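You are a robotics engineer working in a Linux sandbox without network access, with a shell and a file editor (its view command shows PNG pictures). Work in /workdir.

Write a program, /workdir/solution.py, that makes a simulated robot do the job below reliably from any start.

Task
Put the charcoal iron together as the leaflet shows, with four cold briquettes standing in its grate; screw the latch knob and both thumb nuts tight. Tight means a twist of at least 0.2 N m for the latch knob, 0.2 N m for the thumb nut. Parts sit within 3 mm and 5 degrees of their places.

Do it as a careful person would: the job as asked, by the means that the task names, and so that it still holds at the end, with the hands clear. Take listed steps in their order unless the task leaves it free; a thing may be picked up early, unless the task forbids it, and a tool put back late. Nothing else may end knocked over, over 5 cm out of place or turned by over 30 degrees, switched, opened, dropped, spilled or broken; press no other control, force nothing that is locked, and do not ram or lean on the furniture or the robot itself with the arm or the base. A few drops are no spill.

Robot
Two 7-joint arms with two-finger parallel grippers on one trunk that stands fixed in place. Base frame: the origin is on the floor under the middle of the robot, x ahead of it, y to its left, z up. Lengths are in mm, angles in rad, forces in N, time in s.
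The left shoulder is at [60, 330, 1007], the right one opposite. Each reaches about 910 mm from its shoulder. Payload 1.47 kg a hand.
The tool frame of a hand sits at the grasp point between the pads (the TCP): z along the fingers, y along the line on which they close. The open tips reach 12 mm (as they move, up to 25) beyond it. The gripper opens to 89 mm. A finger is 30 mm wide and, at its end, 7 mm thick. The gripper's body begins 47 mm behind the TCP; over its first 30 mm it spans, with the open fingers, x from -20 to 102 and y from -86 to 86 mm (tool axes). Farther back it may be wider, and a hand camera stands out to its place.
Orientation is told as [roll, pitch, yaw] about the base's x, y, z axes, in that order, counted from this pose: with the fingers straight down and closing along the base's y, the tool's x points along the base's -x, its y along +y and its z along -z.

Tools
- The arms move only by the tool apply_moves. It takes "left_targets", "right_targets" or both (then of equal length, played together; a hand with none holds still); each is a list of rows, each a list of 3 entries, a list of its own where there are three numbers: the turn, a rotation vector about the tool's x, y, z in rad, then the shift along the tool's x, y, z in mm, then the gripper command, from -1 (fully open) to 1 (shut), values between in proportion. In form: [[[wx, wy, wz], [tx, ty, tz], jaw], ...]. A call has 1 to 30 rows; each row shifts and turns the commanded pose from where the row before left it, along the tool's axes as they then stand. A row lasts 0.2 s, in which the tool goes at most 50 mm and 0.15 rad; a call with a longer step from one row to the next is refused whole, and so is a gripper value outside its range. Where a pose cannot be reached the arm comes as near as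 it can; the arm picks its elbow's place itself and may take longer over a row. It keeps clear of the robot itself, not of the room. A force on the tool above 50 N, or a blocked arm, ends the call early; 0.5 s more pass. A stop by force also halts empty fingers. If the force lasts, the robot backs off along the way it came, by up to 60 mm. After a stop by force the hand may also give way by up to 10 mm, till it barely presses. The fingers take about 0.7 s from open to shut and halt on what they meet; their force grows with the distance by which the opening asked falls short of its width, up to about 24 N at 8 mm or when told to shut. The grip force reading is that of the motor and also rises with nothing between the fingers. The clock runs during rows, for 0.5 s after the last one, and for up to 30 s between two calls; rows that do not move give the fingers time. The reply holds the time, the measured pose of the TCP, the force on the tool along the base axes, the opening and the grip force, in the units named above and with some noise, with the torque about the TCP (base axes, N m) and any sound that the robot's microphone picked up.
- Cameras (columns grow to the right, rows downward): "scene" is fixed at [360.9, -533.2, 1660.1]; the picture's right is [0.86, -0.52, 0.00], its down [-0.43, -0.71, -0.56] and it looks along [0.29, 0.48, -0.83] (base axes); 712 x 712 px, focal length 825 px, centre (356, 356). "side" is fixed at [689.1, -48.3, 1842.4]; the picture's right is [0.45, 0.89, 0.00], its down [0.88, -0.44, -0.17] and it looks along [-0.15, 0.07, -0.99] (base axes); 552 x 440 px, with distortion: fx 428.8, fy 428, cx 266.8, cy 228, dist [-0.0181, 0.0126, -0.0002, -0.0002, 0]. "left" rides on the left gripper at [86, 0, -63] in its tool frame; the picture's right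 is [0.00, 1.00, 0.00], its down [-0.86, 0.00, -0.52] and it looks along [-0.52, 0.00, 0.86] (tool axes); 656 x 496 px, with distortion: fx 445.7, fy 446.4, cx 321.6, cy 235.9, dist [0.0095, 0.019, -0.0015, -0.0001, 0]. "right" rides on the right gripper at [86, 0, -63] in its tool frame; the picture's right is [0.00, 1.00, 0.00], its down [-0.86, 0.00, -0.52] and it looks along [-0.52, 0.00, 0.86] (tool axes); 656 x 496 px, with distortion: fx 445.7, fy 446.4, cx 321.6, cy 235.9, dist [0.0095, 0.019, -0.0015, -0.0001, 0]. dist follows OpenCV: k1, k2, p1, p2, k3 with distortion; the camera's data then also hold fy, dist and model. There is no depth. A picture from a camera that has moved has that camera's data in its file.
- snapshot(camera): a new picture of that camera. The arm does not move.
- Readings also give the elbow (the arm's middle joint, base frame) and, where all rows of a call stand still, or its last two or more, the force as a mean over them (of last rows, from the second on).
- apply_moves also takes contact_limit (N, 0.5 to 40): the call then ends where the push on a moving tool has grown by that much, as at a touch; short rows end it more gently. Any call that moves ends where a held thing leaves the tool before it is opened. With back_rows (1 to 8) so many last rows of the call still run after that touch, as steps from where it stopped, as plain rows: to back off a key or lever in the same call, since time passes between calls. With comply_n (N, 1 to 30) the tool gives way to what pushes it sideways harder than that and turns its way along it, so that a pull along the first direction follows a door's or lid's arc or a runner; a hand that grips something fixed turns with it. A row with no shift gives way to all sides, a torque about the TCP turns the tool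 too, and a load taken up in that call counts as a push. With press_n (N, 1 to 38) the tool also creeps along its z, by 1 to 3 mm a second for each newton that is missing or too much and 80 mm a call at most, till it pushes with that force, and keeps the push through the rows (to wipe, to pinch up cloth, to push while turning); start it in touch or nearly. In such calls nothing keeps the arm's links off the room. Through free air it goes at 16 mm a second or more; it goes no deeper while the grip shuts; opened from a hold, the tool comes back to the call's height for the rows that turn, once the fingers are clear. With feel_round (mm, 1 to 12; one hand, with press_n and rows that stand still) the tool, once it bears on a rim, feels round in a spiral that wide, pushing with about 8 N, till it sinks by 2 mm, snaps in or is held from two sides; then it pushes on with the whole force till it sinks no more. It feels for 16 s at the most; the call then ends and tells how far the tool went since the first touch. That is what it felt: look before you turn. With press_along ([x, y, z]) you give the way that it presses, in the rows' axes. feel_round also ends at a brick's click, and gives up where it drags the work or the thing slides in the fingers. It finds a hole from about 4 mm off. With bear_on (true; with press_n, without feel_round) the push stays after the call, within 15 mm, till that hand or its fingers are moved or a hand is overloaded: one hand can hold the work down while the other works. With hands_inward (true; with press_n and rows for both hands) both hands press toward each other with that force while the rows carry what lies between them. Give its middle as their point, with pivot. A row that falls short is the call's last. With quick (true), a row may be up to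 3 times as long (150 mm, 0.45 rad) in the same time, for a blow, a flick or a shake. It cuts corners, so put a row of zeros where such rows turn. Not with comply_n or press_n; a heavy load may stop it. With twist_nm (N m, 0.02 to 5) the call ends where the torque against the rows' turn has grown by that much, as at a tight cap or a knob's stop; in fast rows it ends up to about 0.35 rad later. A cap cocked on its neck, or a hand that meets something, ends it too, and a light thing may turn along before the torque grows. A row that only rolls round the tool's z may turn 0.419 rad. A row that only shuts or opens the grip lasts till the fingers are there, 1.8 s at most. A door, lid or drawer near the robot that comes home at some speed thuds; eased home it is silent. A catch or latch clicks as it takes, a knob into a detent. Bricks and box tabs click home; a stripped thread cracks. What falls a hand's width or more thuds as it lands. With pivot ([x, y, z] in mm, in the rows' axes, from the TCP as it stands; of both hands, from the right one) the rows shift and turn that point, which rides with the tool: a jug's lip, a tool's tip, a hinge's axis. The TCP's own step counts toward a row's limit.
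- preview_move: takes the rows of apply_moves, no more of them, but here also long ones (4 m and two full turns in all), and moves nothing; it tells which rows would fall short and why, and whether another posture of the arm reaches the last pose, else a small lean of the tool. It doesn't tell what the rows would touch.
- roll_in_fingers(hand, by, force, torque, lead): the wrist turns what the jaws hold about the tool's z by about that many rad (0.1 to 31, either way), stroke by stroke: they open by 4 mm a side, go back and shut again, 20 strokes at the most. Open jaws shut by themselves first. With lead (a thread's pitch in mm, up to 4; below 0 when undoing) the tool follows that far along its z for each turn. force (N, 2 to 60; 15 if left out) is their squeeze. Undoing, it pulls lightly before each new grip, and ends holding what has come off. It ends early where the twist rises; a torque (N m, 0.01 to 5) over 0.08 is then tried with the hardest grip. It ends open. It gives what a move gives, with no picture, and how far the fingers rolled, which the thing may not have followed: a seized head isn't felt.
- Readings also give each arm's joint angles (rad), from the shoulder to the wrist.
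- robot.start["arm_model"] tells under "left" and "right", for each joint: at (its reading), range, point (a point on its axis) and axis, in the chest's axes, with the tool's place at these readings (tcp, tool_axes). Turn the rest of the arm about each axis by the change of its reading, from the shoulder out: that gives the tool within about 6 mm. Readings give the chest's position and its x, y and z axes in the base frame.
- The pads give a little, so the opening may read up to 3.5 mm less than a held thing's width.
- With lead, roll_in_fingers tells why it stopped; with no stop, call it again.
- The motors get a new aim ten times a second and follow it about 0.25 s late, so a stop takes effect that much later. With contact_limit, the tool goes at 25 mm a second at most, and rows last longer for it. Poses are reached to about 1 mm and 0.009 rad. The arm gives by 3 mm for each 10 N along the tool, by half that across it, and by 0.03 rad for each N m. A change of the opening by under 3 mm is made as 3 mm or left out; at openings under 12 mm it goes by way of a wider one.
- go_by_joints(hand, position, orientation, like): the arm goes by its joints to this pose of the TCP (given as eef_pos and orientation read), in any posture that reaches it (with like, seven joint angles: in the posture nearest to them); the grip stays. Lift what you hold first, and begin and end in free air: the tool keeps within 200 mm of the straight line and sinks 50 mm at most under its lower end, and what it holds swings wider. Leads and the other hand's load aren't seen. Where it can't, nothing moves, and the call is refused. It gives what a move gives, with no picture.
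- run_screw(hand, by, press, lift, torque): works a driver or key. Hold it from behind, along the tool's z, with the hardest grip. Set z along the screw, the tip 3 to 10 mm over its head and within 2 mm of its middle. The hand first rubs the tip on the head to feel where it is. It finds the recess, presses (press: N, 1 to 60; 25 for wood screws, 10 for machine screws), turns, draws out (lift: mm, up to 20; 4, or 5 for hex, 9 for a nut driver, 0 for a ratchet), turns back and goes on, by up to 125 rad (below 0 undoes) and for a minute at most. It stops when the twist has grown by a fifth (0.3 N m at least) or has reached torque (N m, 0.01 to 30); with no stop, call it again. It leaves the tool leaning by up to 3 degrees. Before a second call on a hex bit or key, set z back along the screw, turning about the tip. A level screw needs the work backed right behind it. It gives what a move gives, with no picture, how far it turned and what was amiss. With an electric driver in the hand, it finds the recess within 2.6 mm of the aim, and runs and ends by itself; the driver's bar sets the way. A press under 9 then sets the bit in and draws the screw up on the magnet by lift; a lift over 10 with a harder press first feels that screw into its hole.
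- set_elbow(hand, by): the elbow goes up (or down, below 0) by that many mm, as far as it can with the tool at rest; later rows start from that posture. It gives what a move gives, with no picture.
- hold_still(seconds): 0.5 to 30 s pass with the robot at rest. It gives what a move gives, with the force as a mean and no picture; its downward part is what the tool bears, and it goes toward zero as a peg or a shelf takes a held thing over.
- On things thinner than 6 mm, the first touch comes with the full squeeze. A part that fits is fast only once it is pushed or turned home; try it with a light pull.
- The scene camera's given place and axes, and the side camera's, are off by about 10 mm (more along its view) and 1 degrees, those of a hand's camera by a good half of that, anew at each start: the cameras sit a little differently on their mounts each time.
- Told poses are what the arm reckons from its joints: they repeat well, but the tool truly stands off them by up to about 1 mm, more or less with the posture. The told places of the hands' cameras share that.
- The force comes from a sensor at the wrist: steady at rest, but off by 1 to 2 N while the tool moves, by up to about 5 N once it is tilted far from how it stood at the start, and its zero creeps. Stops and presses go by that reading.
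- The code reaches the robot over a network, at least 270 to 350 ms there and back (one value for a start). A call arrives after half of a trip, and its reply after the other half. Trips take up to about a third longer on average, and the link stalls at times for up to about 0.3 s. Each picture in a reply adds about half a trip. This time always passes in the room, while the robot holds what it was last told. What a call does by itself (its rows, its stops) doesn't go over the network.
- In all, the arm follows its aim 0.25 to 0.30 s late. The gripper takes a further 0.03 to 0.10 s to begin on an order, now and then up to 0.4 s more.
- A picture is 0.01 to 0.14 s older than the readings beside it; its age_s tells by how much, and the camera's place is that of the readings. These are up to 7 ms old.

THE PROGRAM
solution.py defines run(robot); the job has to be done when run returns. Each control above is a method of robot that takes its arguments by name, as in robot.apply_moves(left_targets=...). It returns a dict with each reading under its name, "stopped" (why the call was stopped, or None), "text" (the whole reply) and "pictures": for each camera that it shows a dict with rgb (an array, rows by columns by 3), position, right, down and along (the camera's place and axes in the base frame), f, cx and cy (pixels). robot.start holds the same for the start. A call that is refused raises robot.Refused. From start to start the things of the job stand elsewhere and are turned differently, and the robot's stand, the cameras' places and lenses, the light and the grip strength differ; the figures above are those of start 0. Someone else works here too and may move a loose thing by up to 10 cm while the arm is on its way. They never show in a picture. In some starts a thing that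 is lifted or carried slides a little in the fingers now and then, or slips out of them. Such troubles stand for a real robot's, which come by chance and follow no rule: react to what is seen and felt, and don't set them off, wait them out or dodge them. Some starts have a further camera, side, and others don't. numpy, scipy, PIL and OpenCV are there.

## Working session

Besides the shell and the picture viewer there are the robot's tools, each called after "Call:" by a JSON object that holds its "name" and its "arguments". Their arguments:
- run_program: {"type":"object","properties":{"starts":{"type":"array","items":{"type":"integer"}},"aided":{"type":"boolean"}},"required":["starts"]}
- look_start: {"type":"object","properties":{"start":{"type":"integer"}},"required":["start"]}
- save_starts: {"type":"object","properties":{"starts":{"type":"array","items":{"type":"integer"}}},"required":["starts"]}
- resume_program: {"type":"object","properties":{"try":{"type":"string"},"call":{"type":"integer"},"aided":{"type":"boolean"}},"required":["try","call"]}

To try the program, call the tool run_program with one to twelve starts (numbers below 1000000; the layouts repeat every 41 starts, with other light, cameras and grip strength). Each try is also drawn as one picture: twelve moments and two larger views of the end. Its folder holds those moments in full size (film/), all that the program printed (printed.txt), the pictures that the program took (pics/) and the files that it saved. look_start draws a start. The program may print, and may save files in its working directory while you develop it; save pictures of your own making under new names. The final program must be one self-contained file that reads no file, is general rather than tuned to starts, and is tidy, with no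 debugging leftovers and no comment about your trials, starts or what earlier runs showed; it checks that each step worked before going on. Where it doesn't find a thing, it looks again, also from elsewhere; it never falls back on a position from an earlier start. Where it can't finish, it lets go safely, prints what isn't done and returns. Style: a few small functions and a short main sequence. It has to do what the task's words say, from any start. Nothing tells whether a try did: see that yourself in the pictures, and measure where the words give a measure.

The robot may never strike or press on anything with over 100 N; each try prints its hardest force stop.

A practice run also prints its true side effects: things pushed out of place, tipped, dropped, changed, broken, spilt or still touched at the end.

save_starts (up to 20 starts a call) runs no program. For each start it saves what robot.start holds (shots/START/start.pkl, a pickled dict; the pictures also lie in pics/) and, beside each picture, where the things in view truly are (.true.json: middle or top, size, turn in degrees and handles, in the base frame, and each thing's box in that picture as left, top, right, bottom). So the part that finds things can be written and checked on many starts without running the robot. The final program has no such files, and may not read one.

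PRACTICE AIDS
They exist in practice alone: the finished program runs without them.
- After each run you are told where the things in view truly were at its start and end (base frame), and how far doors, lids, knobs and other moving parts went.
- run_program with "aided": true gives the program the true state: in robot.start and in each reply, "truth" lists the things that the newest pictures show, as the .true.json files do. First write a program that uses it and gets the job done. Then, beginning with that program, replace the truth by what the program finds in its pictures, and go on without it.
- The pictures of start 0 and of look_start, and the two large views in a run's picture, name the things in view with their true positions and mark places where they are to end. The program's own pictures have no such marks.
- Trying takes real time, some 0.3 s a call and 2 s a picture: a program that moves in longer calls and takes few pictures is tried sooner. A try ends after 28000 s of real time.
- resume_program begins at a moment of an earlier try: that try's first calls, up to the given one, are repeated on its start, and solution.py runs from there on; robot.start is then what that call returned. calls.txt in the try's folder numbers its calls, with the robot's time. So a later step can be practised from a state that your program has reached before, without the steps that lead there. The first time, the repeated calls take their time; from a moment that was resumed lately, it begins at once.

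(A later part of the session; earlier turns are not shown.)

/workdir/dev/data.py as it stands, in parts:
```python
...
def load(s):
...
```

```bash
cd /workdir/dev; grep -n -i -e "sits False" -e "STEP" ../runs/031_start108/log.txt | head -30
```

```text
73:[87 131s] ==== STEP 0 grate try 0 real 312
121:[123 225s] ==== STEP 1 briquette try 0 real 417
161:[151 274s] ==== STEP 2 briquette try 0 real 476
203:[181 328s] ==== STEP 3 briquette try 0 real 543
275:[236 428s] ==== STEP 4 briquette try 0 real 682
355:[299 556s] ==== STEP 5 lid try 0 real 890
364:[306 566s] < sits False
400:[334 605s] < sits False
409:[341 615s] < sits False
431:[365 671s] ==== STEP 4 briquette try 1 real 1048
505:[420 771s] ==== STEP 5 lid try 0 real 1167
583:[479 880s] ==== STEP 6 knob try 0 real 1307
706:[580 1129s] ==== STEP 7 shield try 0 real 1818
748:[610 1185s] ==== STEP 8 pillar try 0 real 1917
791:[641 1243s] ==== STEP 9 pillar try 0 real 2001
834:[672 1301s] ==== STEP 10 handle try 0 real 2079
874:[700 1347s] ==== STEP 11 nut try 0 real 2143
975:[779 1549s] ==== STEP 12 nut try 0 real 2655
```

```bash
cd /workdir/dev; ./lg 031_start108 236 420 190
```

```text
[236 428s] = refit body q0.67 moved [ 0.2 -0. -0.2] est[565. 1.9 794.9] lean0.2 err[-0. 0.9 0.9] tilt0 dyaw0.0
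[236 428s] = refit briquette q0.41 moved [ 0.2 -0.3 0.6] est[565.2 -15.1 793.1] lean0.7 err[ 0.2 -0.1 1.1] tilt180
[236 428s] < sits True
[236 428s] ==== STEP 4 briquette try 0 real 682
[236 428s] > pick briquette left cost28.4 w28 at[743. 27.1 758.5] lean68 grasp[24.3 0. 24. ] tilt90
[238 440s] . l 2 p [ 300.3 479.3 1089.8] w 38.9 F [0.4 0. 0. ] Tz -0.01 G 0.0 
[241 444s] = refit briquette q0.60 moved [ 0.2 -0.3 -0. ] est[743.2 26.8 758.5] lean70.7 err[ 0.2 -0.2 -0.5] tilt71
[242 446s] . l 1 p [739.5 26. 822.6] w 38.9 F [0.2 0. 0.2] Tz -0.01 G 0.0 
[243 448s] . l 8 cl6 p [739.2 26.1 782.8] w 38.9 F [0.3 0.1 0.2] Tz -0.01 G 0.2 
[244 450s] . l 2 p [739.2 26.1 783. ] w 26.7 F [ 0.5 -0.1 0.4] Tz 0.0 G 27.8 
[245 452s] . l 5 p [738.8 26. 839. ] w 26.7 F [ 0.5 0.2 -0.3] Tz -0.01 G 27.8 
[245 452s] > check_load 
[247 453s] < check_load slid[ 0.2 -0. 0.3 -0. 0.2 0.2] q0.62 est[743.1 26.6 814.6] lean70.8 err[ 0.1 -0.4 -0.4] tilt71
[247 453s] > set_down 
[247 453s] > carry 
[250 462s] > check_load 
[252 463s] < check_load slid[ 0. -0. 0.1 -0. 0. -0.1] q0.60 est[499.6 220.4 816.1] lean89.9 err[-0.4 -0.6 0.1] tilt90
[253 466s] . l 3 p [505. 219.7 796. ] w 26.7 F [ 0.2 0.1 -0.2] Tz -0.01 G 27.8 
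[254 468s] . l 3 cl3 p [504.7 219.1 789.8] w 26.7 F [-0.1 0.1 0.4] Tz 0.0 G 27.7 STOP row 3 the force on the tool changed
[254 468s] > release 
[255 469s] . l 2 p [504.7 219.1 789.8] w 35.9 F [0.3 0.1 0.1] Tz -0.01 G 0.1 
[256 471s] . l 5 p [504.2 219.6 840.1] w 35.9 F [0.4 0.2 0.1] Tz -0.01 G 0.0 
[257 473s] . l 2 p [504.3 219.6 839.8] w 88.8 F [0.4 0.1 0. ] Tz -0.02 G 0.0 
[264 482s] = refit briquette q0.74 moved [ 0.4 0.1 -0.5] est[500.5 219.8 765.3] lean89.4 err[-0.5 -0.2 -0.7] tilt90
[264 482s] > pick briquette left cost5.6 w28 at[500.7 219.6 766.3] lean90 grasp[-16.3 0. 38.3] tilt-30
[265 486s] . l 2 p [493.1 208.7 913.1] w 39.7 F [0.4 0.2 0.2] Tz -0.02 G 0.1 
[271 496s] = refit briquette q0.69 moved [-0.9 -0. -0. ] est[499.7 219.6 766.3] lean90.0 err[-1.3 -0.4 0.3] tilt90
[272 498s] . l 1 p [481. 219.9 823.7] w 39.7 F [0.3 0.6 0.2] Tz -0.07 G 0.1 
[273 500s] . l 9 cl6 p [481.6 220.1 783.7] w 39.7 F [0.2 0.3 0.3] Tz -0.03 G 0.0 
[274 502s] . l 2 p [481.4 220. 783.7] w 26.7 F [0.3 0.3 0.6] Tz -0.01 G 27.5 
[275 504s] . l 5 p [480.8 220.1 833.9] w 26.7 F [0.5 0.2 0.2] Tz -0.03 G 27.9 
[275 504s] > check_load 
[277 505s] < check_load slid[ 0.5 -0.1 0.1 0. -1.2 -0. ] q0.47 est[499.2 220. 816.1] lean91.4 err[-0.8 0. 1.1] tilt90
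[277 505s] > insert 
[277 505s] > carry 
[284 515s] > check_load 
[286 516s] < check_load slid[-0.4 -0.1 -0.4 0. 0.7 -0. ] q0.47 est[565.2 -50.5 870.9] lean0.9 err[0.2 0.5 0.9] tilt179
[286 516s] = refit grate q0.59 moved [ 0.4 0.7 -0.1] est[565.1 19.6 788.7] lean0.0 err[0.1 0.6 1.7] tilt0 dyaw0.1
[286 516s] > lower 
[287 520s] . l 14 cl8 p [564.7 -32.9 822.6] w 26.7 F [0.4 0.3 0.1] Tz -0.03 G 27.0 
[288 523s] . l 6 cl4 p [564. -32.5 813.7] w 26.7 F [0.3 0. 0. ] Tz -0.02 G 27.9 STOP row 6 the force on the tool changed
[289 540s] . l 4 {'press_n': 6, 'feel_round': 4} p [567.8 -31.2 810.9] w 27.3 F [-5.9 3.8 6.3] Tz -0.13 G 27.8 
[289 540s] < lower True off[ 3.2 1.4 -0.4]
[289 540s] > release 
[290 542s] . l 2 p [567.8 -31.1 810.9] w 35.9 F [0.4 0.1 0.2] Tz -0.03 G 0.0 
[291 544s] . l 5 p [569.2 -31.9 865.1] w 35.9 F [0.5 0.1 0. ] Tz -0.05 G 0.0 
[291 544s] > sits 
[292 546s] . l 2 p [569.5 -31.9 864.9] w 88.3 F [0.3 0. 0.1] Tz -0.02 G 0.0 
[299 556s] = refit body q0.67 moved [ 0.1 0.3 -0.4] est[564.9 2.2 794.8] lean0.2 err[-0.1 1.2 0.8] tilt0 dyaw0.0
[299 556s] = refit briquette q0.43 moved [2.3 1.1 0.3] est[567.3 -49.4 792.5] lean2.6 err[-0.7 -0.4 0.5] tilt180
[299 556s] < sits True
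[299 556s] ==== STEP 5 lid try 0 real 890
[299 556s] > sits 
[306 566s] = refit body q0.68 moved [ 0.1 0. -0.1] est[564.9 1.9 795. ] lean0.3 err[-0.1 0.9 1. ] tilt0 dyaw0.0
[306 566s] = refit briquette q0.52 moved [1.7 2.5 0.1] est[566.4 95.7 792.8] lean0.3 err[ 0.4 -0.3 0.8] tilt0
[306 566s] < sits False
[306 566s] > sits 
[313 575s] = refit body q0.67 moved [ 0.3 0.1 -0. ] est[565.1 2. 795.1] lean0.1 err[0.1 1. 1.1] tilt0 dyaw0.0
[313 575s] = refit briquette q0.52 moved [1.5 2.4 0.3] est[566.5 95.7 793. ] lean0.1 err[ 0.5 -0.3 1. ] tilt0
[313 575s] < sits True
[313 575s] > sits 
[320 585s] = refit body q0.69 moved [ 0.2 -0.1 -0.3] est[565. 1.9 794.9] lean0.1 err[-0. 0.9 0.9] tilt0 dyaw-0.0
[320 585s] = refit briquette q0.43 moved [1.4 1.1 0.5] est[566.3 58.3 793. ] lean0.8 err[ 0.3 -0.7 1. ] tilt180
[320 585s] < sits True
[320 585s] > sits 
[327 595s] = refit body q0.67 moved [ 0.1 0.1 -0.3] est[564.8 2.1 794.8] lean0.1 err[-0.2 1.1 0.8] tilt0 dyaw0.0
[327 595s] = refit briquette q0.44 moved [2. 2.2 0.4] est[566.9 -12.4 792.7] lean1.4 err[-0.1 -0.4 0.7] tilt180
[327 595s] < sits True
[327 595s] > sits 
[334 605s] = refit body q0.65 moved [-0.2 0.3 -0.2] est[564.6 2.2 795. ] lean0.6 err[-0.4 1.2 1. ] tilt0 dyaw0.0
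[334 605s] = refit briquette q0.47 moved [2.9 1.6 0.4] est[567.5 -48.9 792.7] lean1.0 err[-0.5 0.1 0.7] tilt180
[334 605s] < sits False
[334 605s] > sits 
[341 615s] = refit body q0.65 moved [-0. 0.2 0.2] est[564.7 2.1 795.4] lean0.6 err[-0.3 1.1 1.4] tilt0 dyaw0.0
[341 615s] = refit briquette q0.47 moved [2.8 1.6 0.5] est[567.7 -49. 793.2] lean1.2 err[-0.3 0. 1.2] tilt180
[341 615s] < sits False
[341 615s] > search 
[354 636s] = candidates briquette [(0.47, '[568.4 -48.9 793.2]', 0)]
[365 671s] = candidates briquette [(0.47, '[568.2 -49. 793.1]', 0)]
[365 671s] ==== STEP 4 briquette try 1 real 1048
[365 671s] > recover 
[366 687s] . l 5 p [550. -57.8 988.9] w 88.3 F [ 0.2 0.3 -0.2] Tz -0.01 G 0.0 
[366 687s] > check_iron 
[373 696s] = refit body q0.65 moved [-0.1 0.2 0.1] est[564.6 2.2 795.2] lean0.6 err[-0.4 1.2 1.2] tilt0 dyaw0.0
[373 696s] > sits 
[380 706s] = refit body q0.65 moved [ 0.3 0.1 -0.2] est[565.1 2. 795. ] lean0.1 err[0.1 1. 1. ] tilt0 dyaw0.0
[380 706s] = refit briquette q0.49 moved [1.4 2.5 0.2] est[566.4 95.8 792.8] lean0.3 err[ 0.4 -0.2 0.8] tilt0
[380 706s] < sits True
[380 706s] > sits 
[387 716s] = refit body q0.66 moved [ 0.2 0. -0.2] est[564.9 1.9 794.9] lean0.6 err[-0.1 0.9 0.9] tilt0 dyaw-0.0
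[387 716s] = refit briquette q0.44 moved [1.2 1.5 0.1] est[566.1 58.8 792.8] lean0.4 err[ 0.1 -0.2 0.8] tilt180
[387 716s] < sits True
[387 716s] > sits 
[394 726s] = refit body q0.68 moved [ 0.2 0.2 -0.4] est[565. 2.1 794.7] lean0.1 err[-0. 1.1 0.7] tilt0 dyaw0.0
[394 726s] = refit briquette q0.44 moved [2. 2.2 0.4] est[567. -12.3 792.6] lean1.4 err[ 0. -0.3 0.6] tilt180
[394 726s] < sits True
[394 726s] > pick briquette right cost7.5 w28 at[568.2 -49. 793.1] lean0 grasp[-11.4 0. 39.6] tilt-15
[396 732s] . r 2 p [ 300.1 -480. 1090.1] w 38.9 F [-0.2 0. 0.2] Tz -0.01 G 0.1 
[399 737s] = refit briquette q0.40 moved [0.1 0.8 0. ] est[568.3 -48.2 793.2] lean0.0 err[0.3 0.8 1.2] tilt180
[400 739s] . r 1 p [567.7 -36.8 855.4] w 38.9 F [0.1 0.1 0.6] Tz -0.01 G 0.1 
[401 741s] . r 9 cl6 p [567.7 -36.8 812.1] w 38.9 F [0. 0.1 0.6] Tz -0.01 G 0.1 
[402 743s] . r 2 p [567.8 -36.7 812.6] w 27.3 F [-0.2 0.1 1.3] Tz 0.0 G 28.3 
[403 745s] . r 5 p [568.1 -37.2 867.1] w 27.3 F [ 0. -0.1 0.4] Tz -0.01 G 28.2 
[403 745s] > check_load 
[405 746s] < check_load slid[ 0.2 -0.1 -0. 0.1 -0.3 -0.1] q0.58 est[568.9 -48.5 847.6] lean0.2 err[0.9 0.5 1.6] tilt180
[405 746s] > insert 
[405 746s] > carry 
[406 749s] > check_load 
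[408 750s] < check_load slid[ 0.1 0. -0.1 0.1 -0.3 -0.1] q0.63 est[564.9 -50.2 869.8] lean0.4 err[0.9 0.8 0.8] tilt180
[408 750s] = refit grate q0.46 moved [ 1.9 1.7 -0.1] est[566.6 20.7 788.7] lean0.0 err[-0.4 -0.3 1.7] tilt0 dyaw0.2
[408 750s] > lower 
[409 754s] . r 14 cl8 p [567.1 -37.4 821.7] w 27.3 F [0.1 0. 0.4] Tz -0.02 G 27.6 
[410 756s] . r 6 cl4 p [567.6 -36.7 813. ] w 27.3 F [ 0.1 -0.1 1. ] Tz 0.0 G 27.7 STOP row 6 the force on the tool changed
[410 756s] < lower True off[0.9 0.4 1. ]
[410 756s] > release 
[411 758s] . r 2 p [567.1 -37.3 812.9] w 35.9 F [-0.1 -0.1 0.7] Tz -0.01 G 0.1 
[412 760s] . r 5 p [567. -37.4 864.8] w 35.9 F [0.1 0.1 0.3] Tz -0.02 G 0.0 
[412 760s] > sits 
[413 761s] . r 2 p [567. -37.3 865.6] w 88.3 F [0. 0.1 0.6] Tz -0.02 G 0.1 
[420 771s] = refit body q0.67 moved [ 0.2 0. -0.3] est[564.9 2. 794.9] lean0.1 err[-0.1 1. 0.9] tilt0 dyaw-0.0
[420 771s] = refit briquette q0.41 moved [2. 1. 0.6] est[567. -49.7 792.9] lean0.5 err[-0. -0.7 0.9] tilt180
[420 771s] < sits True
[420 771s] ==== STEP 5 lid try 0 real 1167
[420 771s] > sits 
```

```bash
cd /workdir/dev; cat lo.py; ls ../runs | tr '\n' ' '; grep -h "feel_round" ../runs/031_*/log.txt | sed -E 's/stopped in//' | cut -c1-420 | head -50
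```

```text
"lower results by step"
import re,sys,collections
D=collections.defaultdict(list)
for r in sys.argv[1:]:
    step='-';felt=''
    for l in open(f'/workdir/runs/{r}/log.txt'):
        m=re.search(r'==== STEP (\d+) (\w+)',l)
        if m: step=m.group(2)
        if '> lower' in l: felt=''
        if 'feel_round' in l: felt='f'
        m=re.search(r'< lower (\w+) off\[(.*?)\]',l)
        if m:
            o=[float(x) for x in m.group(2).split()];D[step].append(f"{o[2]:.1f}{felt}{'!' if m.group(1)=='False' else ''}"+(f"({r.split('t')[-1]})" if m.group(1)=='False' else ''))
for k,v in D.items(): print(k,*v)
003_start0 004_start0 005_start0 006_start0 007_start0 008_start0 009_start0 010_start0 011_start0 012_start0 013_start0 014_start0 015_start0 016_start0 017_start4 017_start5 018_start1 018_start13 018_start17 018_start19 018_start2 018_start21 018_start26 018_start30 018_start7 018_start9 019_start2 019_start5 020_start0 020_start13 020_start5 020_start7 021_start1 021_start19 021_start21 021_start26 021_start30 021_start4 021_start7 021_start9 022_start4 023_start4 024_start4 025_start4 026_start11 026_start17 026_start19 026_start2 026_start21 026_start26 026_start27 026_start4 027_start10 027_start11 027_start12 027_start14 027_start15 027_start16 027_start3 027_start4 027_start6 027_start8 028_start10 028_start11 028_start18 028_start20 028_start22 028_start23 028_start24 028_start25 028_start28 028_start29 029_start41 029_start43 029_start46 029_start48 029_start53 029_start56 029_start59 029_start61 029_start69 029_start70 030_start100 030_start102 030_start107 030_start110 030_start111 030_start87 030_start94 030_start97 031_start101 031_start103 031_start108 031_start112 031_start83 031_start86 031_start89 031_start92 031_start93 031_start99 [504 1037s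]   . apply r 4 {'press_n': 6, 'feel_round': 4} p [562.6 -35.2 882.8] w 19.3 F [ 6.8  8.2 -0.8] Tz -0.01 G 27.4   
[564 1151s]   . apply l 4 {'press_n': 6, 'feel_round': 4} p [563.9  96.5 944.2] w 27.2 F [0.4 1.  0.3] Tz 0.0 G 27.9 STOP  row 4 (left hand): it sank and bears again, or is held from two sides; the commanded pose is now the measured one  
[638 1354s]   . apply l 4 {'press_n': 6, 'feel_round': 4} p [569.3 -36.8 944.4] w 27.2 F [0.7 1.2 0.7] Tz 0.01 G 27.9 STOP  row 4 (left hand): it sank and bears again, or is held from two sides; the commanded pose is now the measured one  
[478 989s]   . apply l 4 {'press_n': 6, 'feel_round': 4} p [614.6  46.1 882.7] w 19.8 F [ 0.8 -0.6  0.9] Tz -0.01 G 28.0 STOP  row 4 (left hand): it sank and bears again, or is held from two sides; the commanded pose is now the measured one  
[566 1161s]   . apply l 4 {'press_n': 6, 'feel_round': 4} p [614.   46.3 944.8] w 27.4 F [ 0.8 -0.5 -0.2] Tz -0.01 G 27.9 STOP  row 4 (left hand): it sank and bears again, or is held from two sides; the commanded pose is now the measured one  
[289 540s]   . apply l 4 {'press_n': 6, 'feel_round': 4} p [567.8 -31.2 810.9] w 27.3 F [-5.9  3.8  6.3] Tz -0.13 G 27.8   
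[467 861s]   . apply r 4 {'press_n': 6, 'feel_round': 4} p [566.3  32.2 850.6] w 23.5 F [-0.2  0.5 -3.2] Tz -0.08 G 28.2 STOP  row 4 (right hand): it sank and bears again, or is held from two sides; the commanded pose is now the measured one  
[718 1461s]   . apply r 4 {'press_n': 6, 'feel_round': 4} p [ 564.1 -184.3  944.8] w 28.1 F [-0.4  1.  -0.2] Tz -0.02 G 28.2 STOP  row 4 (right hand): it sank and bears again, or is held from two sides; the commanded pose is now the measured one  
[620 1213s]   . apply l 4 {'press_n': 6, 'feel_round': 4} p [ 496.7 -167.8  869.1] w 19.2 F [-0.5 -0.2  0.3] Tz 0.12 G 23.6 STOP  row 4 (left hand): it sank and bears again, or is held from two sides; the commanded pose is now the measured one  
[768 1552s]   . apply r 4 {'press_n': 6, 'feel_round': 4} p [ 513.7 -183.9  943.9] w 27.5 F [-0.1  0.   0.6] Tz 0.0 G 24.1 STOP  row 4 (right hand): it sank and bears again, or is held from two sides; the commanded pose is now the measured one  
[321 605s]   . apply l 4 {'press_n': 6, 'feel_round': 4} p [604.9 -47.9 872.8] w 26.9 F [ 1.1 -1.7  0.7] Tz 0.05 G 27.9 STOP  row 4 (left hand): it sank and bears again, or is held from two sides; the commanded pose is now the measured one  
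[541 1100s]   . apply r 4 {'press_n': 6, 'feel_round': 4} p [615.8 148.2 946. ] w 27.2 F [-0.2 -0.5  1.3] Tz 0.03 G 27.7 STOP  row 4 (right hand): it sank and bears again, or is held from two sides; the commanded pose is now the measured one  
[617 1312s]   . apply l 4 {'press_n': 6, 'feel_round': 4} p [605.7  21.5 941.1] w 26.9 F [-0.8 -3.4  0.5] Tz 0.42 G 27.7 STOP  row 4 (left hand): it sank and bears again, or is held from two sides; the commanded pose is now the measured one  
[406 716s]   . apply l 4 {'press_n': 6, 'feel_round': 4} p [448.8 -92.1 853.5] w 27.3 F [ 0.5 -1.9 -0.1] Tz 0.3 G 28.4 STOP  row 4 (left hand): it sank and bears again, or is held from two sides; the commanded pose is now the measured one  
[532 1032s]   . apply l 4 {'press_n': 6, 'feel_round': 4} p [462.9  97.9 882.3] w 19.9 F [8.2 1.3 0.3] Tz -0.01 G 27.6   
[313 575s]   . apply r 4 {'press_n': 6, 'feel_round': 4} p [528.6 -46.1 865.6] w 27.5 F [-1.2  0.8  0.2] Tz 0.11 G 20.0 STOP  row 4 (right hand): it sank and bears again, or is held from two sides; the commanded pose is now the measured one  
[603 1234s]   . apply r 4 {'press_n': 6, 'feel_round': 4} p [509.1  11.6 944.4] w 27.3 F [ 0.  -0.3  1.6] Tz 0.02 G 20.0 STOP  row 4 (right hand): it sank and bears again, or is held from two sides; the commanded pose is now the measured one  
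[331 620s]   . apply r 4 {'press_n': 6, 'feel_round': 4} p [ 532.5 -137.6  871.9] w 27.3 F [ 0.  -0.5  0.4] Tz -0.1 G 27.2 STOP  row 4 (right hand): it sank and bears again, or is held from two sides; the commanded pose is now the measured one  
[459 956s]   . apply l 4 {'press_n': 6, 'feel_round': 4} p [513.1  46.4 882.4] w 19.1 F [10.6 -1.1 -1.8] Tz 0.01 G 27.6   
[488 1024s]   . apply l 4 {'press_n': 6, 'feel_round': 4} p [511.8 -82.7 883.1] w 19.7 F [12.7 -5.6 -2.5] Tz 0.01 G 27.2   
[575 1182s]   . apply r 4 {'press_n': 6, 'feel_round': 4} p [512.6  46.1 943.1] w 27.3 F [-0.7 -0.3 -0.2] Tz 0.02 G 26.7 STOP  row 4 (right hand): it sank and bears again, or is held from two sides; the commanded pose is now the measured one  
```

```bash
cd /workdir/dev; R=$(cd ../runs; ls -d 026_* 027_* 030_* 031_* 029_* | while read r; do [ -f $r/log.txt ] && echo $r; done); python3 lo.py $R; cat src/2_models.py | sed -n 1,110p
```

```text
grate 0.1 -0.1 0.1 0.6 0.1 0.4 0.3 0.0 -0.1 0.2 0.3 0.8 0.1 0.4 0.1 0.0 0.5 0.2 0.5 -0.3 0.1 1.2 -0.0 -0.1 0.4 0.1 -0.0 1.2 4.1 0.6 0.1 0.1 -0.0 -0.1 0.2 -0.1 -0.2 0.3 0.3 0.2 0.3
briquette 0.1 0.1 -0.1 -0.3 -0.1 -0.3 -0.4 -0.2 -0.1 -0.3 0.2 1.0 0.0 0.5 0.8 -0.0 -0.1 0.2 -0.1 0.6 -0.0 0.4 0.0 0.2 -0.2 -0.3 0.0 0.4 -0.2 -0.1 -0.1 0.2 0.2 0.8 -0.0 0.2 -0.3 0.2 -0.2 -0.2 0.1 0.3 -0.2 0.2 -0.1 0.1 -0.0 0.1f -0.2 0.0 -0.0 -0.1 -0.1 -0.3 -0.6 0.2 0.2 -0.2 -0.5 -0.5 -0.2 -0.6 -0.3 -0.0 -0.3 -0.8 -0.3 0.1 0.1 -0.1 0.1 -0.2 0.3 0.4 -0.5 -0.1f -0.1 0.2 -0.0 0.1 19.8!(61) 19.3!(61) 19.5!(61) 16.5!(61) 16.6!(61) 16.3!(61) 20.2!(61) 19.6!(61) 19.8!(61) -0.1f -0.0 0.6f -0.0 -0.3 0.1 -0.0 -0.3 -0.6 -0.2 1.4 0.2 -0.3 -0.1 -0.2 -0.1 0.1 0.2 0.1 0.2 0.1 -0.1 0.3 0.3 -0.1 0.3 0.0 -0.1 0.1 -0.3 -0.1 -1.0 -0.2 -0.1 -0.2 0.7 -0.1 0.1 -0.4 0.0 -0.1 -0.1 0.1 -0.4f 1.0 -0.3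 -0.3 0.1 0.3 0.2 0.0 -0.1 -0.3 0.2 0.1 0.2 -0.1 0.1 0.0 0.1 -0.1 -0.3 -0.4 -0.0 -0.2 -0.1 -0.1 -0.1 0.4 -0.1 -0.1 -0.0 -0.1
lid 1.4 7.6!(17) 0.8f 0.3 0.8 0.6 -0.0 2.9!(27) 0.6 2.6f!(4) 2.5!(4) 2.9!(4) 0.7 -0.2 0.7 0.7 0.7 -0.6 -0.1 -0.0 1.3 2.9 0.6 -1.1 -0.2 0.1 -0.7 -0.2 0.4 0.4 -0.2 -0.0 -0.9 3.5 0.5f 1.4 -0.1 1.2 -0.1 0.4 1.3 4.4
knob 1.1 1.5f 0.5f -0.7f -0.8 -0.6 0.4f -1.1f 1.7 -0.8f -0.3 -0.8f 1.4f 1.1 0.5f 1.3 0.5f -0.1 -0.4f 0.8f 1.1f -5.4!(94) -5.5!(94) -5.3!(94) -0.2 -0.2 -0.4 -0.5 0.0 1.2 0.5f -0.1f -0.5f 1.7f 1.1
shield 0.4 -0.0 0.2 -0.0 0.0 0.1 0.1 0.2 0.4 0.0 0.2 0.2 0.0 0.3 0.1 0.1 0.3 -0.2 -0.3 0.3 0.0 0.1 0.4 -0.1 -0.2 1.5 -0.1 0.0 0.1 -0.1
pillar -0.2 -0.4 0.0 -0.0 0.3 0.5f -0.1 0.6 -0.2 0.5 0.1f 0.3 -0.5 0.3 -0.3 1.4 0.1 0.3 0.3 0.6 0.2 0.4 -0.2 0.3 0.7 0.8 0.3 0.4 -0.2 0.4 -0.3 0.6f -0.2 -0.0f -0.1 -0.4 -0.1f 0.4 0.8 0.7f 0.4 0.4f 0.5f 0.5 0.2 0.2 -0.2 0.3 0.0 1.8f 0.1 -0.1 0.4f 0.2 0.6 0.4 -0.0f 0.5f 0.2 0.3
handle -0.6 -3.6 0.0 -0.5 -0.1 0.1 -0.6 0.1 -0.1 -0.3 0.2 -0.4 -0.1f 0.0 -0.4 -1.1f 0.3 -0.0 0.3 0.1 0.4 0.1 -0.1 0.5 0.1 -0.3 0.1 -2.5
nut 0.2f 0.5 0.0f -0.2f 0.9 0.7f 0.2 0.8 -0.3 0.7 -0.5f -0.3f 0.2 -0.0 -0.3f 0.4 0.4 -1.1f 0.5 -0.2f -1.7f -0.0f 0.2 0.1 -0.3 -0.1f -0.7f 1.2 -0.1 1.3 -1.2f -0.2f 0.2 1.3 -0.3f -0.2f 0.1f 1.2 0.5 0.8 0.5 0.3f 1.0 0.3f 0.2f 0.6f 0.5 1.6 0.1 -0.0f 0.4f 1.5 0.2 1.5
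# ---------------------------------------------------------------- the parts and the hand

CAMERA = pose((86.7, -0.7, -62.8), np.radians((-24.42, -24.42, 87.53)))
TABLE, TABLE_FRONT, BOARD_THICKNESS = 740.0, -235.0, 12.0
RIM, LID_THICKNESS = 70.0, 3.0
NOSE_STUD, REAR_PIN, LID_STUDS, STUD_TOP = 89.0, -119.9, (-95.5, 34.5), 98.0
RINGS = (-74.2, -38.2, 33.8, 69.8)


def stud(x, radius, bottom, top):
    return lathe([(radius, bottom), (radius, top - 1), (radius - 1, top)], x)


def board_shape():
    pegs = [lathe([(4, 0), (4, 12)]) + (x, -118, 0) for x in (-125, -65)]
    rails = [box(x - 5, x + 5, 22, 68, 0, 9) for x in (242, 338)]
    return Shape([(WOOD, box(-430, 430, -160, 160, -BOARD_THICKNESS, 0))] + [(BROWN, rest) for rest in pegs + rails], spacing=8)


def body_shape():
    stations = (-126.6, -50, 0, 50, 90, 123.7)
    widths = np.array((58.8, 62.8, 58.5, 44.1, 24.3, 1.9))
    width = CubicSpline(stations, widths)

    def wall(profile, side):
        return np.array([(x, side * (width(x) - inset), z) for x, z in profile for inset in (0, 5.55)])

    def block(*ends):
        return np.array([(x, side * width(x), z) for x in ends for side in (1, -1) for z in (8, RIM)])

    teeth = -99.5 + 16 * np.arange(11)
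    profiles = [[(x - 8, 8), (x + 8, 8), (x - 8, 61), (x + 8, 61), (x - 2.25, RIM), (x + 2.25, RIM)] for x in teeth]
    profiles += [[(-114.1, 8), (-114.1, RIM), (-107.5, 8), (-107.5, 61)],
                 [(68.5, 8), (68.5, 61), (74.25, RIM), (90, RIM), (90, 8)], [(90, 8), (90, RIM), (106.5, 8), (106.5, RIM)]]
    brass = [prism(boat((-127.7, *stations[1:-1], 124.5), widths + 1), 0, 10), block(-126.6, -114.1),
             block(106.5, 123.7), stud(NOSE_STUD, 4, 8, 85), stud(REAR_PIN, 3, RIM, 80)]
    return Shape([(BRASS, solid) for solid in brass + [wall(p, side) for p in profiles for side in (1, -1)]])


def lid_shape():
    plate = prism(boat((-127.1, -50, 0, 50, 90, 127.6), (60.4, 64, 59.8, 45.9, 26.5, 1.4)), 0, LID_THICKNESS)
    bead = prism(boat((-124.2, -50, 0, 50, 90, 121.4), (56.4, 60, 55.8, 41.9, 22.5, 0.3)), LID_THICKNESS, 3.3)
    solids = [(BRASS, plate), (BRASS, bead), (BRASS, lathe([(12, 3), (12, 16)], np.mean(LID_STUDS)))]
    for x in LID_STUDS:
        solids += [(BRASS, lathe([(8, 3), (8, 16)], x)), (STEEL, stud(x, 4, 16, STUD_TOP))]
    return Shape(solids, [(4.6, NOSE_STUD, 0, 3.4, 1), (3.8, REAR_PIN, 0, 3.4, 1)])


def grate_shape():
    plate = prism(boat((-93.4, -30, 20, 60, 93.5), (53.3, 55.6, 51.2, 40, 24.5)), 3, 8)
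    solids = [plate, box(-13.7, 9.3, -5.7, 5.7, 8, 45.3)] + [lathe([(17, 8), (17, 13)], x) for x in RINGS]
    vents = [(4.9, -80.2 + 19 * k, side * (36 if k < 7 else 31), 8, 1) for k in range(8) for side in (1, -1)]
    return Shape([(DARK, solid) for solid in solids], vents + [(15.6, x, 0, 13, 1) for x in RINGS])


def bar_shape(colour, length, width, corner, height):
    return Shape([(colour, prism(rounded(length, width, corner), 0, height))],
                 [(4.55, x, 0, z, facing) for x in (-65, 65) for z, facing in ((0, -1), (height, 1))])


def turned_shape(sections, bore, *ends):
    return Shape([(colour, lathe(profile)) for colour, profile in sections],
                 [(bore, 0, 0, z, 1 if z else -1) for z in ends], spacing=2.5)


SHAPES = {
    "board": board_shape(),
    "leaflet": Shape([(PAPER, moved(at(z=9.5) @ spun("x", -31), box(-210, 210, 0, 1, 0, 297)))], spacing=8),
    "body": body_shape(),
    "lid": lid_shape(),
    "grate": grate_shape(),
    "shield": bar_shape(STEEL, 160, 50, 18, 3),
    "handle": bar_shape(BROWN, 164, 28, 12, 22),
    "briquette": turned_shape([(DARK, [(12.6, 0), (13.6, 0.9), (14, 2), (14, 38), (13.6, 39.1), (12.6, 40)])], 3.5, 0, 40),
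    "knob": turned_shape([(BRASS, [(8.6, 0), (8.6, 11.7), (4.7, 18)]),
                          (BROWN, [(4.7, 18), (13.8, 21), (13.8, 33), (4.7, 37)])], 4.2, 0),
    "pillar": turned_shape([(BRASS, [(9.9, 0), (9.9, 4.7), (7.8, 7.5)]), (BRASS, [(7.8, 37.5), (9.9, 40.3), (9.9, 45)]),
                            (BRASS, [(7.8, 7.5), (9.3, 15), (10, 22.5), (9.3, 30), (7.8, 37.5)])], 4.1, 0, 45),
    "nut": turned_shape([(BRASS, [(7, 0), (7, 4.5)]), (BRASS, [(13.5, 4.5), (13.5, 14)])], 3.8, 0, 14),
}


def tip(width):
    """How far the finger tips reach beyond the TCP."""
    return np.sqrt(55 ** 2 - (width / 2 - 8.5) ** 2) - 29.7


def finger_solids(width):
    out, back = 55 - 0.15 * width, -63 - 0.16 * width
    linkage = [(x, y, z) for x in (-12, 12) for y, z in ((3, -37), (18, -37), (out, back), (out, -85), (0, -85))]
    solids = [box(-15.5, 15.5, 0, 7.5, -40, 0), box(-8, 8, 0, 14, -45, -12), np.array(linkage)]
    return [(solid + (0, width / 2, tip(width))) * (1, side, 1) for solid in solids for side in (1, -1)]


@lru_cache(None)
def fingers(width):
    return Shape([(DARK, solid) for solid in finger_solids(width)], spacing=50)


@lru_cache(None)
def hand_points(width):
    """Points all over the hand, its camera and the wrist, in the tool frame."""
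    palm = np.r_[box(-24, 24, -50, 50, -50, -45), box(-37, 37, -50, 50, -150, -145)]
    camera = np.r_[moved(CAMERA, box(-13, 13, -9, 17, -30, -4)), box(30, 40, -10, 10, -128, -116)]
    solids = finger_solids(width) + [camera, box(-59, -30, -25, 25, -118, -81), palm, lathe([(42, -270), (42, -150)])]
    spacings = [3.5] * 4 + [6] * 4 + [8, 20]
    return np.concatenate([skin(*pair) for pair in zip(solids, spacings)]).astype(np.float32)


class Thing:
```

```bash
cd /workdir/runs; ls 031_start108 | head -30; cat 031_start108/printed.txt | head -30
```

```text
calls.txt
film
film.png
log.txt
miss.txt
pics
printed.txt
solution.py
state0.pkl
state1.pkl
state10.pkl
state11.pkl
state12.pkl
state2.pkl
state3.pkl
state4.pkl
state5.pkl
state6.pkl
state7.pkl
state8.pkl
state9.pkl
views.pkl
Setback: the briquette is not in its seat.
The iron is put together.
calls 865 robot 1763s real 3143s
```

```bash
cd /workdir/dev; cat > go.py <<'E'
"true offsets of the parts from their seats, as last seen"
import sys,pickle,numpy as np
np.set_printoptions(precision=1,suppress=True,linewidth=200)
for r in sys.argv[1:]:
    V=pickle.load(open(f'/workdir/runs/{r}/views.pkl','rb'))['views']
    last={}
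    for v in V:
        T={}
        for t in v['truth']: T.setdefault(t['name'],[]).append(t)
        if 'charcoal iron' not in T: continue
        b=T['charcoal iron'][0];a=np.radians(b['yaw']);R=np.array([[np.cos(a),np.sin(a),0],[-np.sin(a),np.cos(a),0],[0,0,1]])
        for k in('fire grate','iron lid','heat shield','wooden handle'):
            if k in T: t=T[k][0];last[k]=np.r_[R@(np.array(t['centre'])-b['centre']),(t['yaw']-b['yaw']+90)%180-90]
        if len(T.get('charcoal briquette',[]))==4:
            B=np.array([R@(np.array(t['centre'])-b['centre']) for t in T['charcoal briquette']]);last['b']=B[np.argsort(B[:,0])][:,:2].ravel()
    print(r[4:],*last.values())
E
R=$(cd ../runs; ls -d 026_* 027_* 031_* | while read r; do [ -f $r/views.pkl ] && echo $r; done); python3 go.py $R
```

```text
start11 [-19.  -2.  -7.   0.] [ 1. -1. 77.  0.] [292.  40. -32.   0.] [262. 130. -31. -14.] [-93.  -1. -58.  -2.  15.  -2.  50.  -2.]
start17 [-19.  -1.  -7.   0.] [ 1. -1. 77.  0.] [-29.  -2.  45.   0.] [-30.  -1. 103.   0.] [-95.  -1. -57.   0.  13.  -1.  49.  -1.]
start19 [-18.  -1.  -7.  -1.] [ 1. -1. 77.  0.] [-29.   0.  45.   0.] [-29.  -1. 103.   0.] [-93.   1. -56.   0.  15.  -1.  52.  -1.]
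start2 [-18.  -1.  -7.   0.] [ 0.  0. 77.  0.] [-30.   0.  45.   0.] [-30.   0. 103.   0.] [-91.  -1. -57.   0.  15.  -0.  52.  -1.]
start21 [-19.   0.  -7.   0.] [ 0.  0. 77.  0.] [-32.   1.  45.   0.] [-30.   0. 103.   0.] [-94.   0. -58.   0.  14.  -0.  51.  -0.]
start26 [-18.  -1.  -7.   0.] [ 1. -1. 77.  0.] [-29.   0.  45.   0.] [-28.   0. 103.   0.] [-93.   0. -56.  -1.  16.  -1.  51.  -1.]
start27 [-18.  -1.  -7.   0.] [ 1. -0. 77.  0.] [-30.   0.  45.   0.] [-29.   0. 103.   0.] [-93.   0. -56.   0.  15.  -1.  51.  -1.]
start4 [-18.   0.  -7.  -1.] [-1.  1. 77.  0.] [-32.   1.  45.   0.] [-32.   1. 103.  -1.] [-93.   1. -57.   0.  14.  -1.  51.  -1.]
start10 [-19.  -1.  -7.   0.] [ 0.  0. 77.  0.] [-30.   1.  45.   0.] [-31.   0. 103.  -1.] [-93.  -1. -57.   0.  16.  -0.  50.  -2.]
start11 [-18.  -1.  -7.   0.] [ 1. -1. 77.  0.] [-29.   0.  45.   0.] [-28.   0. 103.   0.] [-94.   0. -57.   0.  15.  -0.  51.  -1.]
start12 [-19.  -1.  -7.   0.] [-0. -1. 77.  0.] [-31.   0.  45.   0.] [-29.   0. 103.   0.] [-93.   0. -58.  -1.  14.  -1.  50.  -1.]
start14 [-18.  -1.  -7.   0.] [-0. -1. 77.  0.] [-30.   0.  45.   0.] [-29.  -1. 103.   0.] [-92.  -1. -56.  -1.  16.  -1.  53.  -2.]
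start15 [-18.  -1.  -7.   0.] [-0. -1. 77.  0.] [-30.   0.  45.   0.] [-30.   0. 103.   0.] [-93.   0. -58.  -1.  14.  -1.  50.  -1.]
start16 [-18.  -2.  -7.   0.] [ 1. -1. 77.  0.] [-29.   0.  45.   0.] [-29.  -1. 103.   0.] [-93.  -2. -57.  -2.  15.  -2.  51.  -2.]
start3 [-17.   0.  -7.   0.] [ 1. -0. 77.  0.] [-29.   0.  45.   0.] [-29.  -1. 103.   0.] [-92.   0. -56.   0.  17.  -0.  53.  -0.]
start4 [-18.  -1.  -7.   0.] [ 1. -0. 77.  0.] [-30.   1.  45.   0.] [-30.   0. 103.   0.] [-92.   0. -56.   0.  15.  -1.  51.  -0.]
start6 [-18.  -2.  -7.   0.] [ 1. -1. 77.  0.] [-30.   0.  45.   0.] [-29.  -2. 103.   0.] [-91.  -2. -55.  -1.  15.  -2.  53.  -2.]
start8 [-17.   0.  -7.   0.] [ 1. -1. 77.  0.] [-29.   0.  45.   0.] [-29.   0. 103.   0.] [-92.   0. -55.   1.  17.   1.  52.   1.]
start101 [-19.   0.  -7.   0.] [-0. -1. 77.  0.] [-31.  -1.  45.   0.] [-29.   0. 103.   0.] [-94.   1. -58.   0.  14.   1.  50.   1.]
start103 [-18.   0.  -7.   0.] [ 1. -1. 77.  0.] [-30.   0.  45.   0.] [-29.  -1. 103.   0.] [-92.   1. -56.   1.  16.   1.  51.  -0.]
start108 [-19.   2.  -7.   0.] [ 1.  1. 77.  0.] [-29.   1.  45.   0.] [-29.   0. 103.   0.] [-95.   2. -57.   1.  13.   2.  51.   2.]
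start112 [-17.  -1.  -7.   0.] [ 1. -1. 77.  0.] [-29.   0.  45.   0.] [-29.   0. 103.   0.] [-92.  -1. -55.  -1.  17.  -1.  53.  -1.]
start83 [-18.  -1.  -7.   0.] [ 1. -1. 77.  0.] [-29.  -1.  45.   0.] [-30.   0. 103.   0.] [-92.   0. -56.  -1.  16.  -0.  51.  -1.]
start86 [-18.   0.  -7.   0.] [ 1. -0. 77.  0.] [-28.  -1.  45.   0.] [-29.   0. 103.   0.] [-92.   0. -56.   0.  15.  -0.  52.  -0.]
start89 [-19.  -2.  -7.   0.] [-1. -1. 77.  0.] [-32.   0.  45.   0.] [-31.   0. 103.   0.] [-93.  -1. -57.  -1.  14.  -2.  51.  -2.]
start92 [-18.  -1.  -7.   0.] [ 1. -1. 77.  0.] [-30.   0.  45.   0.] [-30.   0. 103.   0.] [-92.   0. -57.   0.  15.  -1.  52.  -1.]
start93 [-18.  -1.  -7.   0.] [ 1. -1. 77.  0.] [-29.   0.  45.   0.] [-29.   0. 103.   0.] [-93.   0. -57.   0.  15.  -0.  51.  -1.]
start99 [-20.  -2.  -7.   0.] [ 0.  0. 77.  0.] [-30.   1.  45.   0.] [-29.   0. 103.  -1.] [-95.  -2. -59.  -2.  13.  -1.  49.  -2.]
```

```bash
cd /workdir; ls shots | tr '\n' ' '; ls shots/0/ shots/0/pics 2>/dev/null; python3 - <<'E'
import json,glob
f=sorted(glob.glob('/workdir/shots/*/pics/*scene.true.json'))[0]
d=json.load(open(f));print(f)
for t in (d if isinstance(d,list) else d['things']): print(t)
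if not isinstance(d,list): print({k:v for k,v in d.items() if k!='things'})
E
```

```text
0 1 10 11 12 13 14 15 16 17 18 19 2 20 21 22 23 24 25 26 27 28 29 3 30 4 5 6 7 8 9 shots/0/:
pics
start.pkl

shots/0/pics:
000_left.json
000_left.png
000_left.true.json
000_right.json
000_right.png
000_right.true.json
000_scene.json
000_scene.png
000_scene.true.json
000_side.json
000_side.png
000_side.true.json
/workdir/shots/0/pics/000_scene.true.json
{'name': 'fire grate', 'centre': [506.0, 302.0, 775.0], 'size': [187.0, 111.0, 46.0], 'yaw': 103.0, 'tilt': 0, 'foot_top_z': [752.0, 798.0], 'box': [101, 210, 213, 307]}
{'name': 'charcoal briquette', 'centre': [618.0, 243.0, 772.0], 'size': [28.0, 28.0, 40.0], 'yaw': 149.0, 'tilt': 0, 'foot_top_z': [752.0, 792.0], 'box': [218, 227, 240, 259]}
{'name': 'charcoal briquette', 'centre': [768.0, 395.0, 772.0], 'size': [28.0, 28.0, 40.0], 'yaw': 73.0, 'tilt': 0, 'foot_top_z': [752.0, 792.0], 'box': [262, 131, 281, 160]}
{'name': 'charcoal briquette', 'centre': [801.0, 179.0, 754.0], 'size': [28.0, 28.0, 40.0], 'yaw': 92.0, 'tilt': 90, 'foot_top_z': [736.0, 771.0], 'box': [344, 219, 375, 245]}
{'name': 'charcoal briquette', 'centre': [720.0, 273.0, 772.0], 'size': [28.0, 28.0, 40.0], 'yaw': 32.0, 'tilt': 0, 'foot_top_z': [752.0, 792.0], 'box': [271, 189, 291, 219]}
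{'name': 'iron lid', 'centre': [535.0, -295.0, 801.0], 'size': [255.0, 129.0, 98.0], 'yaw': -90.0, 'tilt': 0, 'foot_top_z': [752.0, 850.0], 'box': [276, 476, 440, 690]}
{'name': 'heat shield', 'centre': [655.0, -290.0, 762.0], 'size': [160.0, 50.0, 3.0], 'yaw': -90.0, 'tilt': 0, 'foot_top_z': [761.0, 764.0], 'box': [410, 471, 512, 593]}
{'name': 'handle pillar', 'centre': [422.0, -98.0, 750.0], 'size': [20.0, 20.0, 45.0], 'yaw': 92.0, 'tilt': 90, 'foot_top_z': [736.0, 764.0], 'box': [190, 483, 231, 516]}
{'name': 'handle pillar', 'centre': [740.0, -146.0, 774.0], 'size': [20.0, 20.0, 45.0], 'yaw': -37.0, 'tilt': 0, 'foot_top_z': [752.0, 797.0], 'box': [441, 386, 460, 417]}
{'name': 'wooden handle', 'centre': [739.0, -33.0, 763.0], 'size': [164.0, 28.0, 22.0], 'yaw': -82.0, 'tilt': 0, 'foot_top_z': [752.0, 774.0], 'box': [358, 301, 447, 391]}
{'name': 'latch knob', 'centre': [457.0, -54.0, 766.0], 'size': [28.0, 28.0, 37.0], 'yaw': 163.0, 'tilt': 90, 'foot_top_z': [752.0, 780.0], 'box': [202, 437, 235, 465]}
{'name': 'thumb nut', 'centre': [429.0, -166.0, 747.0], 'size': [28.0, 28.0, 14.0], 'yaw': 135.0, 'tilt': 0, 'foot_top_z': [740.0, 754.0], 'box': [229, 530, 253, 554]}
{'name': 'thumb nut', 'centre': [460.0, 28.0, 759.0], 'size': [28.0, 28.0, 14.0], 'yaw': -17.0, 'tilt': 0, 'foot_top_z': [752.0, 766.0], 'box': [182, 393, 205, 415]}
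{'name': 'charcoal iron', 'centre': [615.0, 2.0, 794.0], 'size': [255.0, 129.0, 85.0], 'yaw': -90.0, 'tilt': 0, 'foot_top_z': [752.0, 837.0], 'box': [222, 258, 361, 443]}
{'name': 'iron parts board', 'centre': [610.0, 0.0, 752.0], 'size': [860.0, 320.0, 24.0], 'yaw': -90.0, 'tilt': 0, 'foot_top_z': [740.0, 764.0], 'box': [97, 143, 611, 712]}
{'time_s': 0.0}
```

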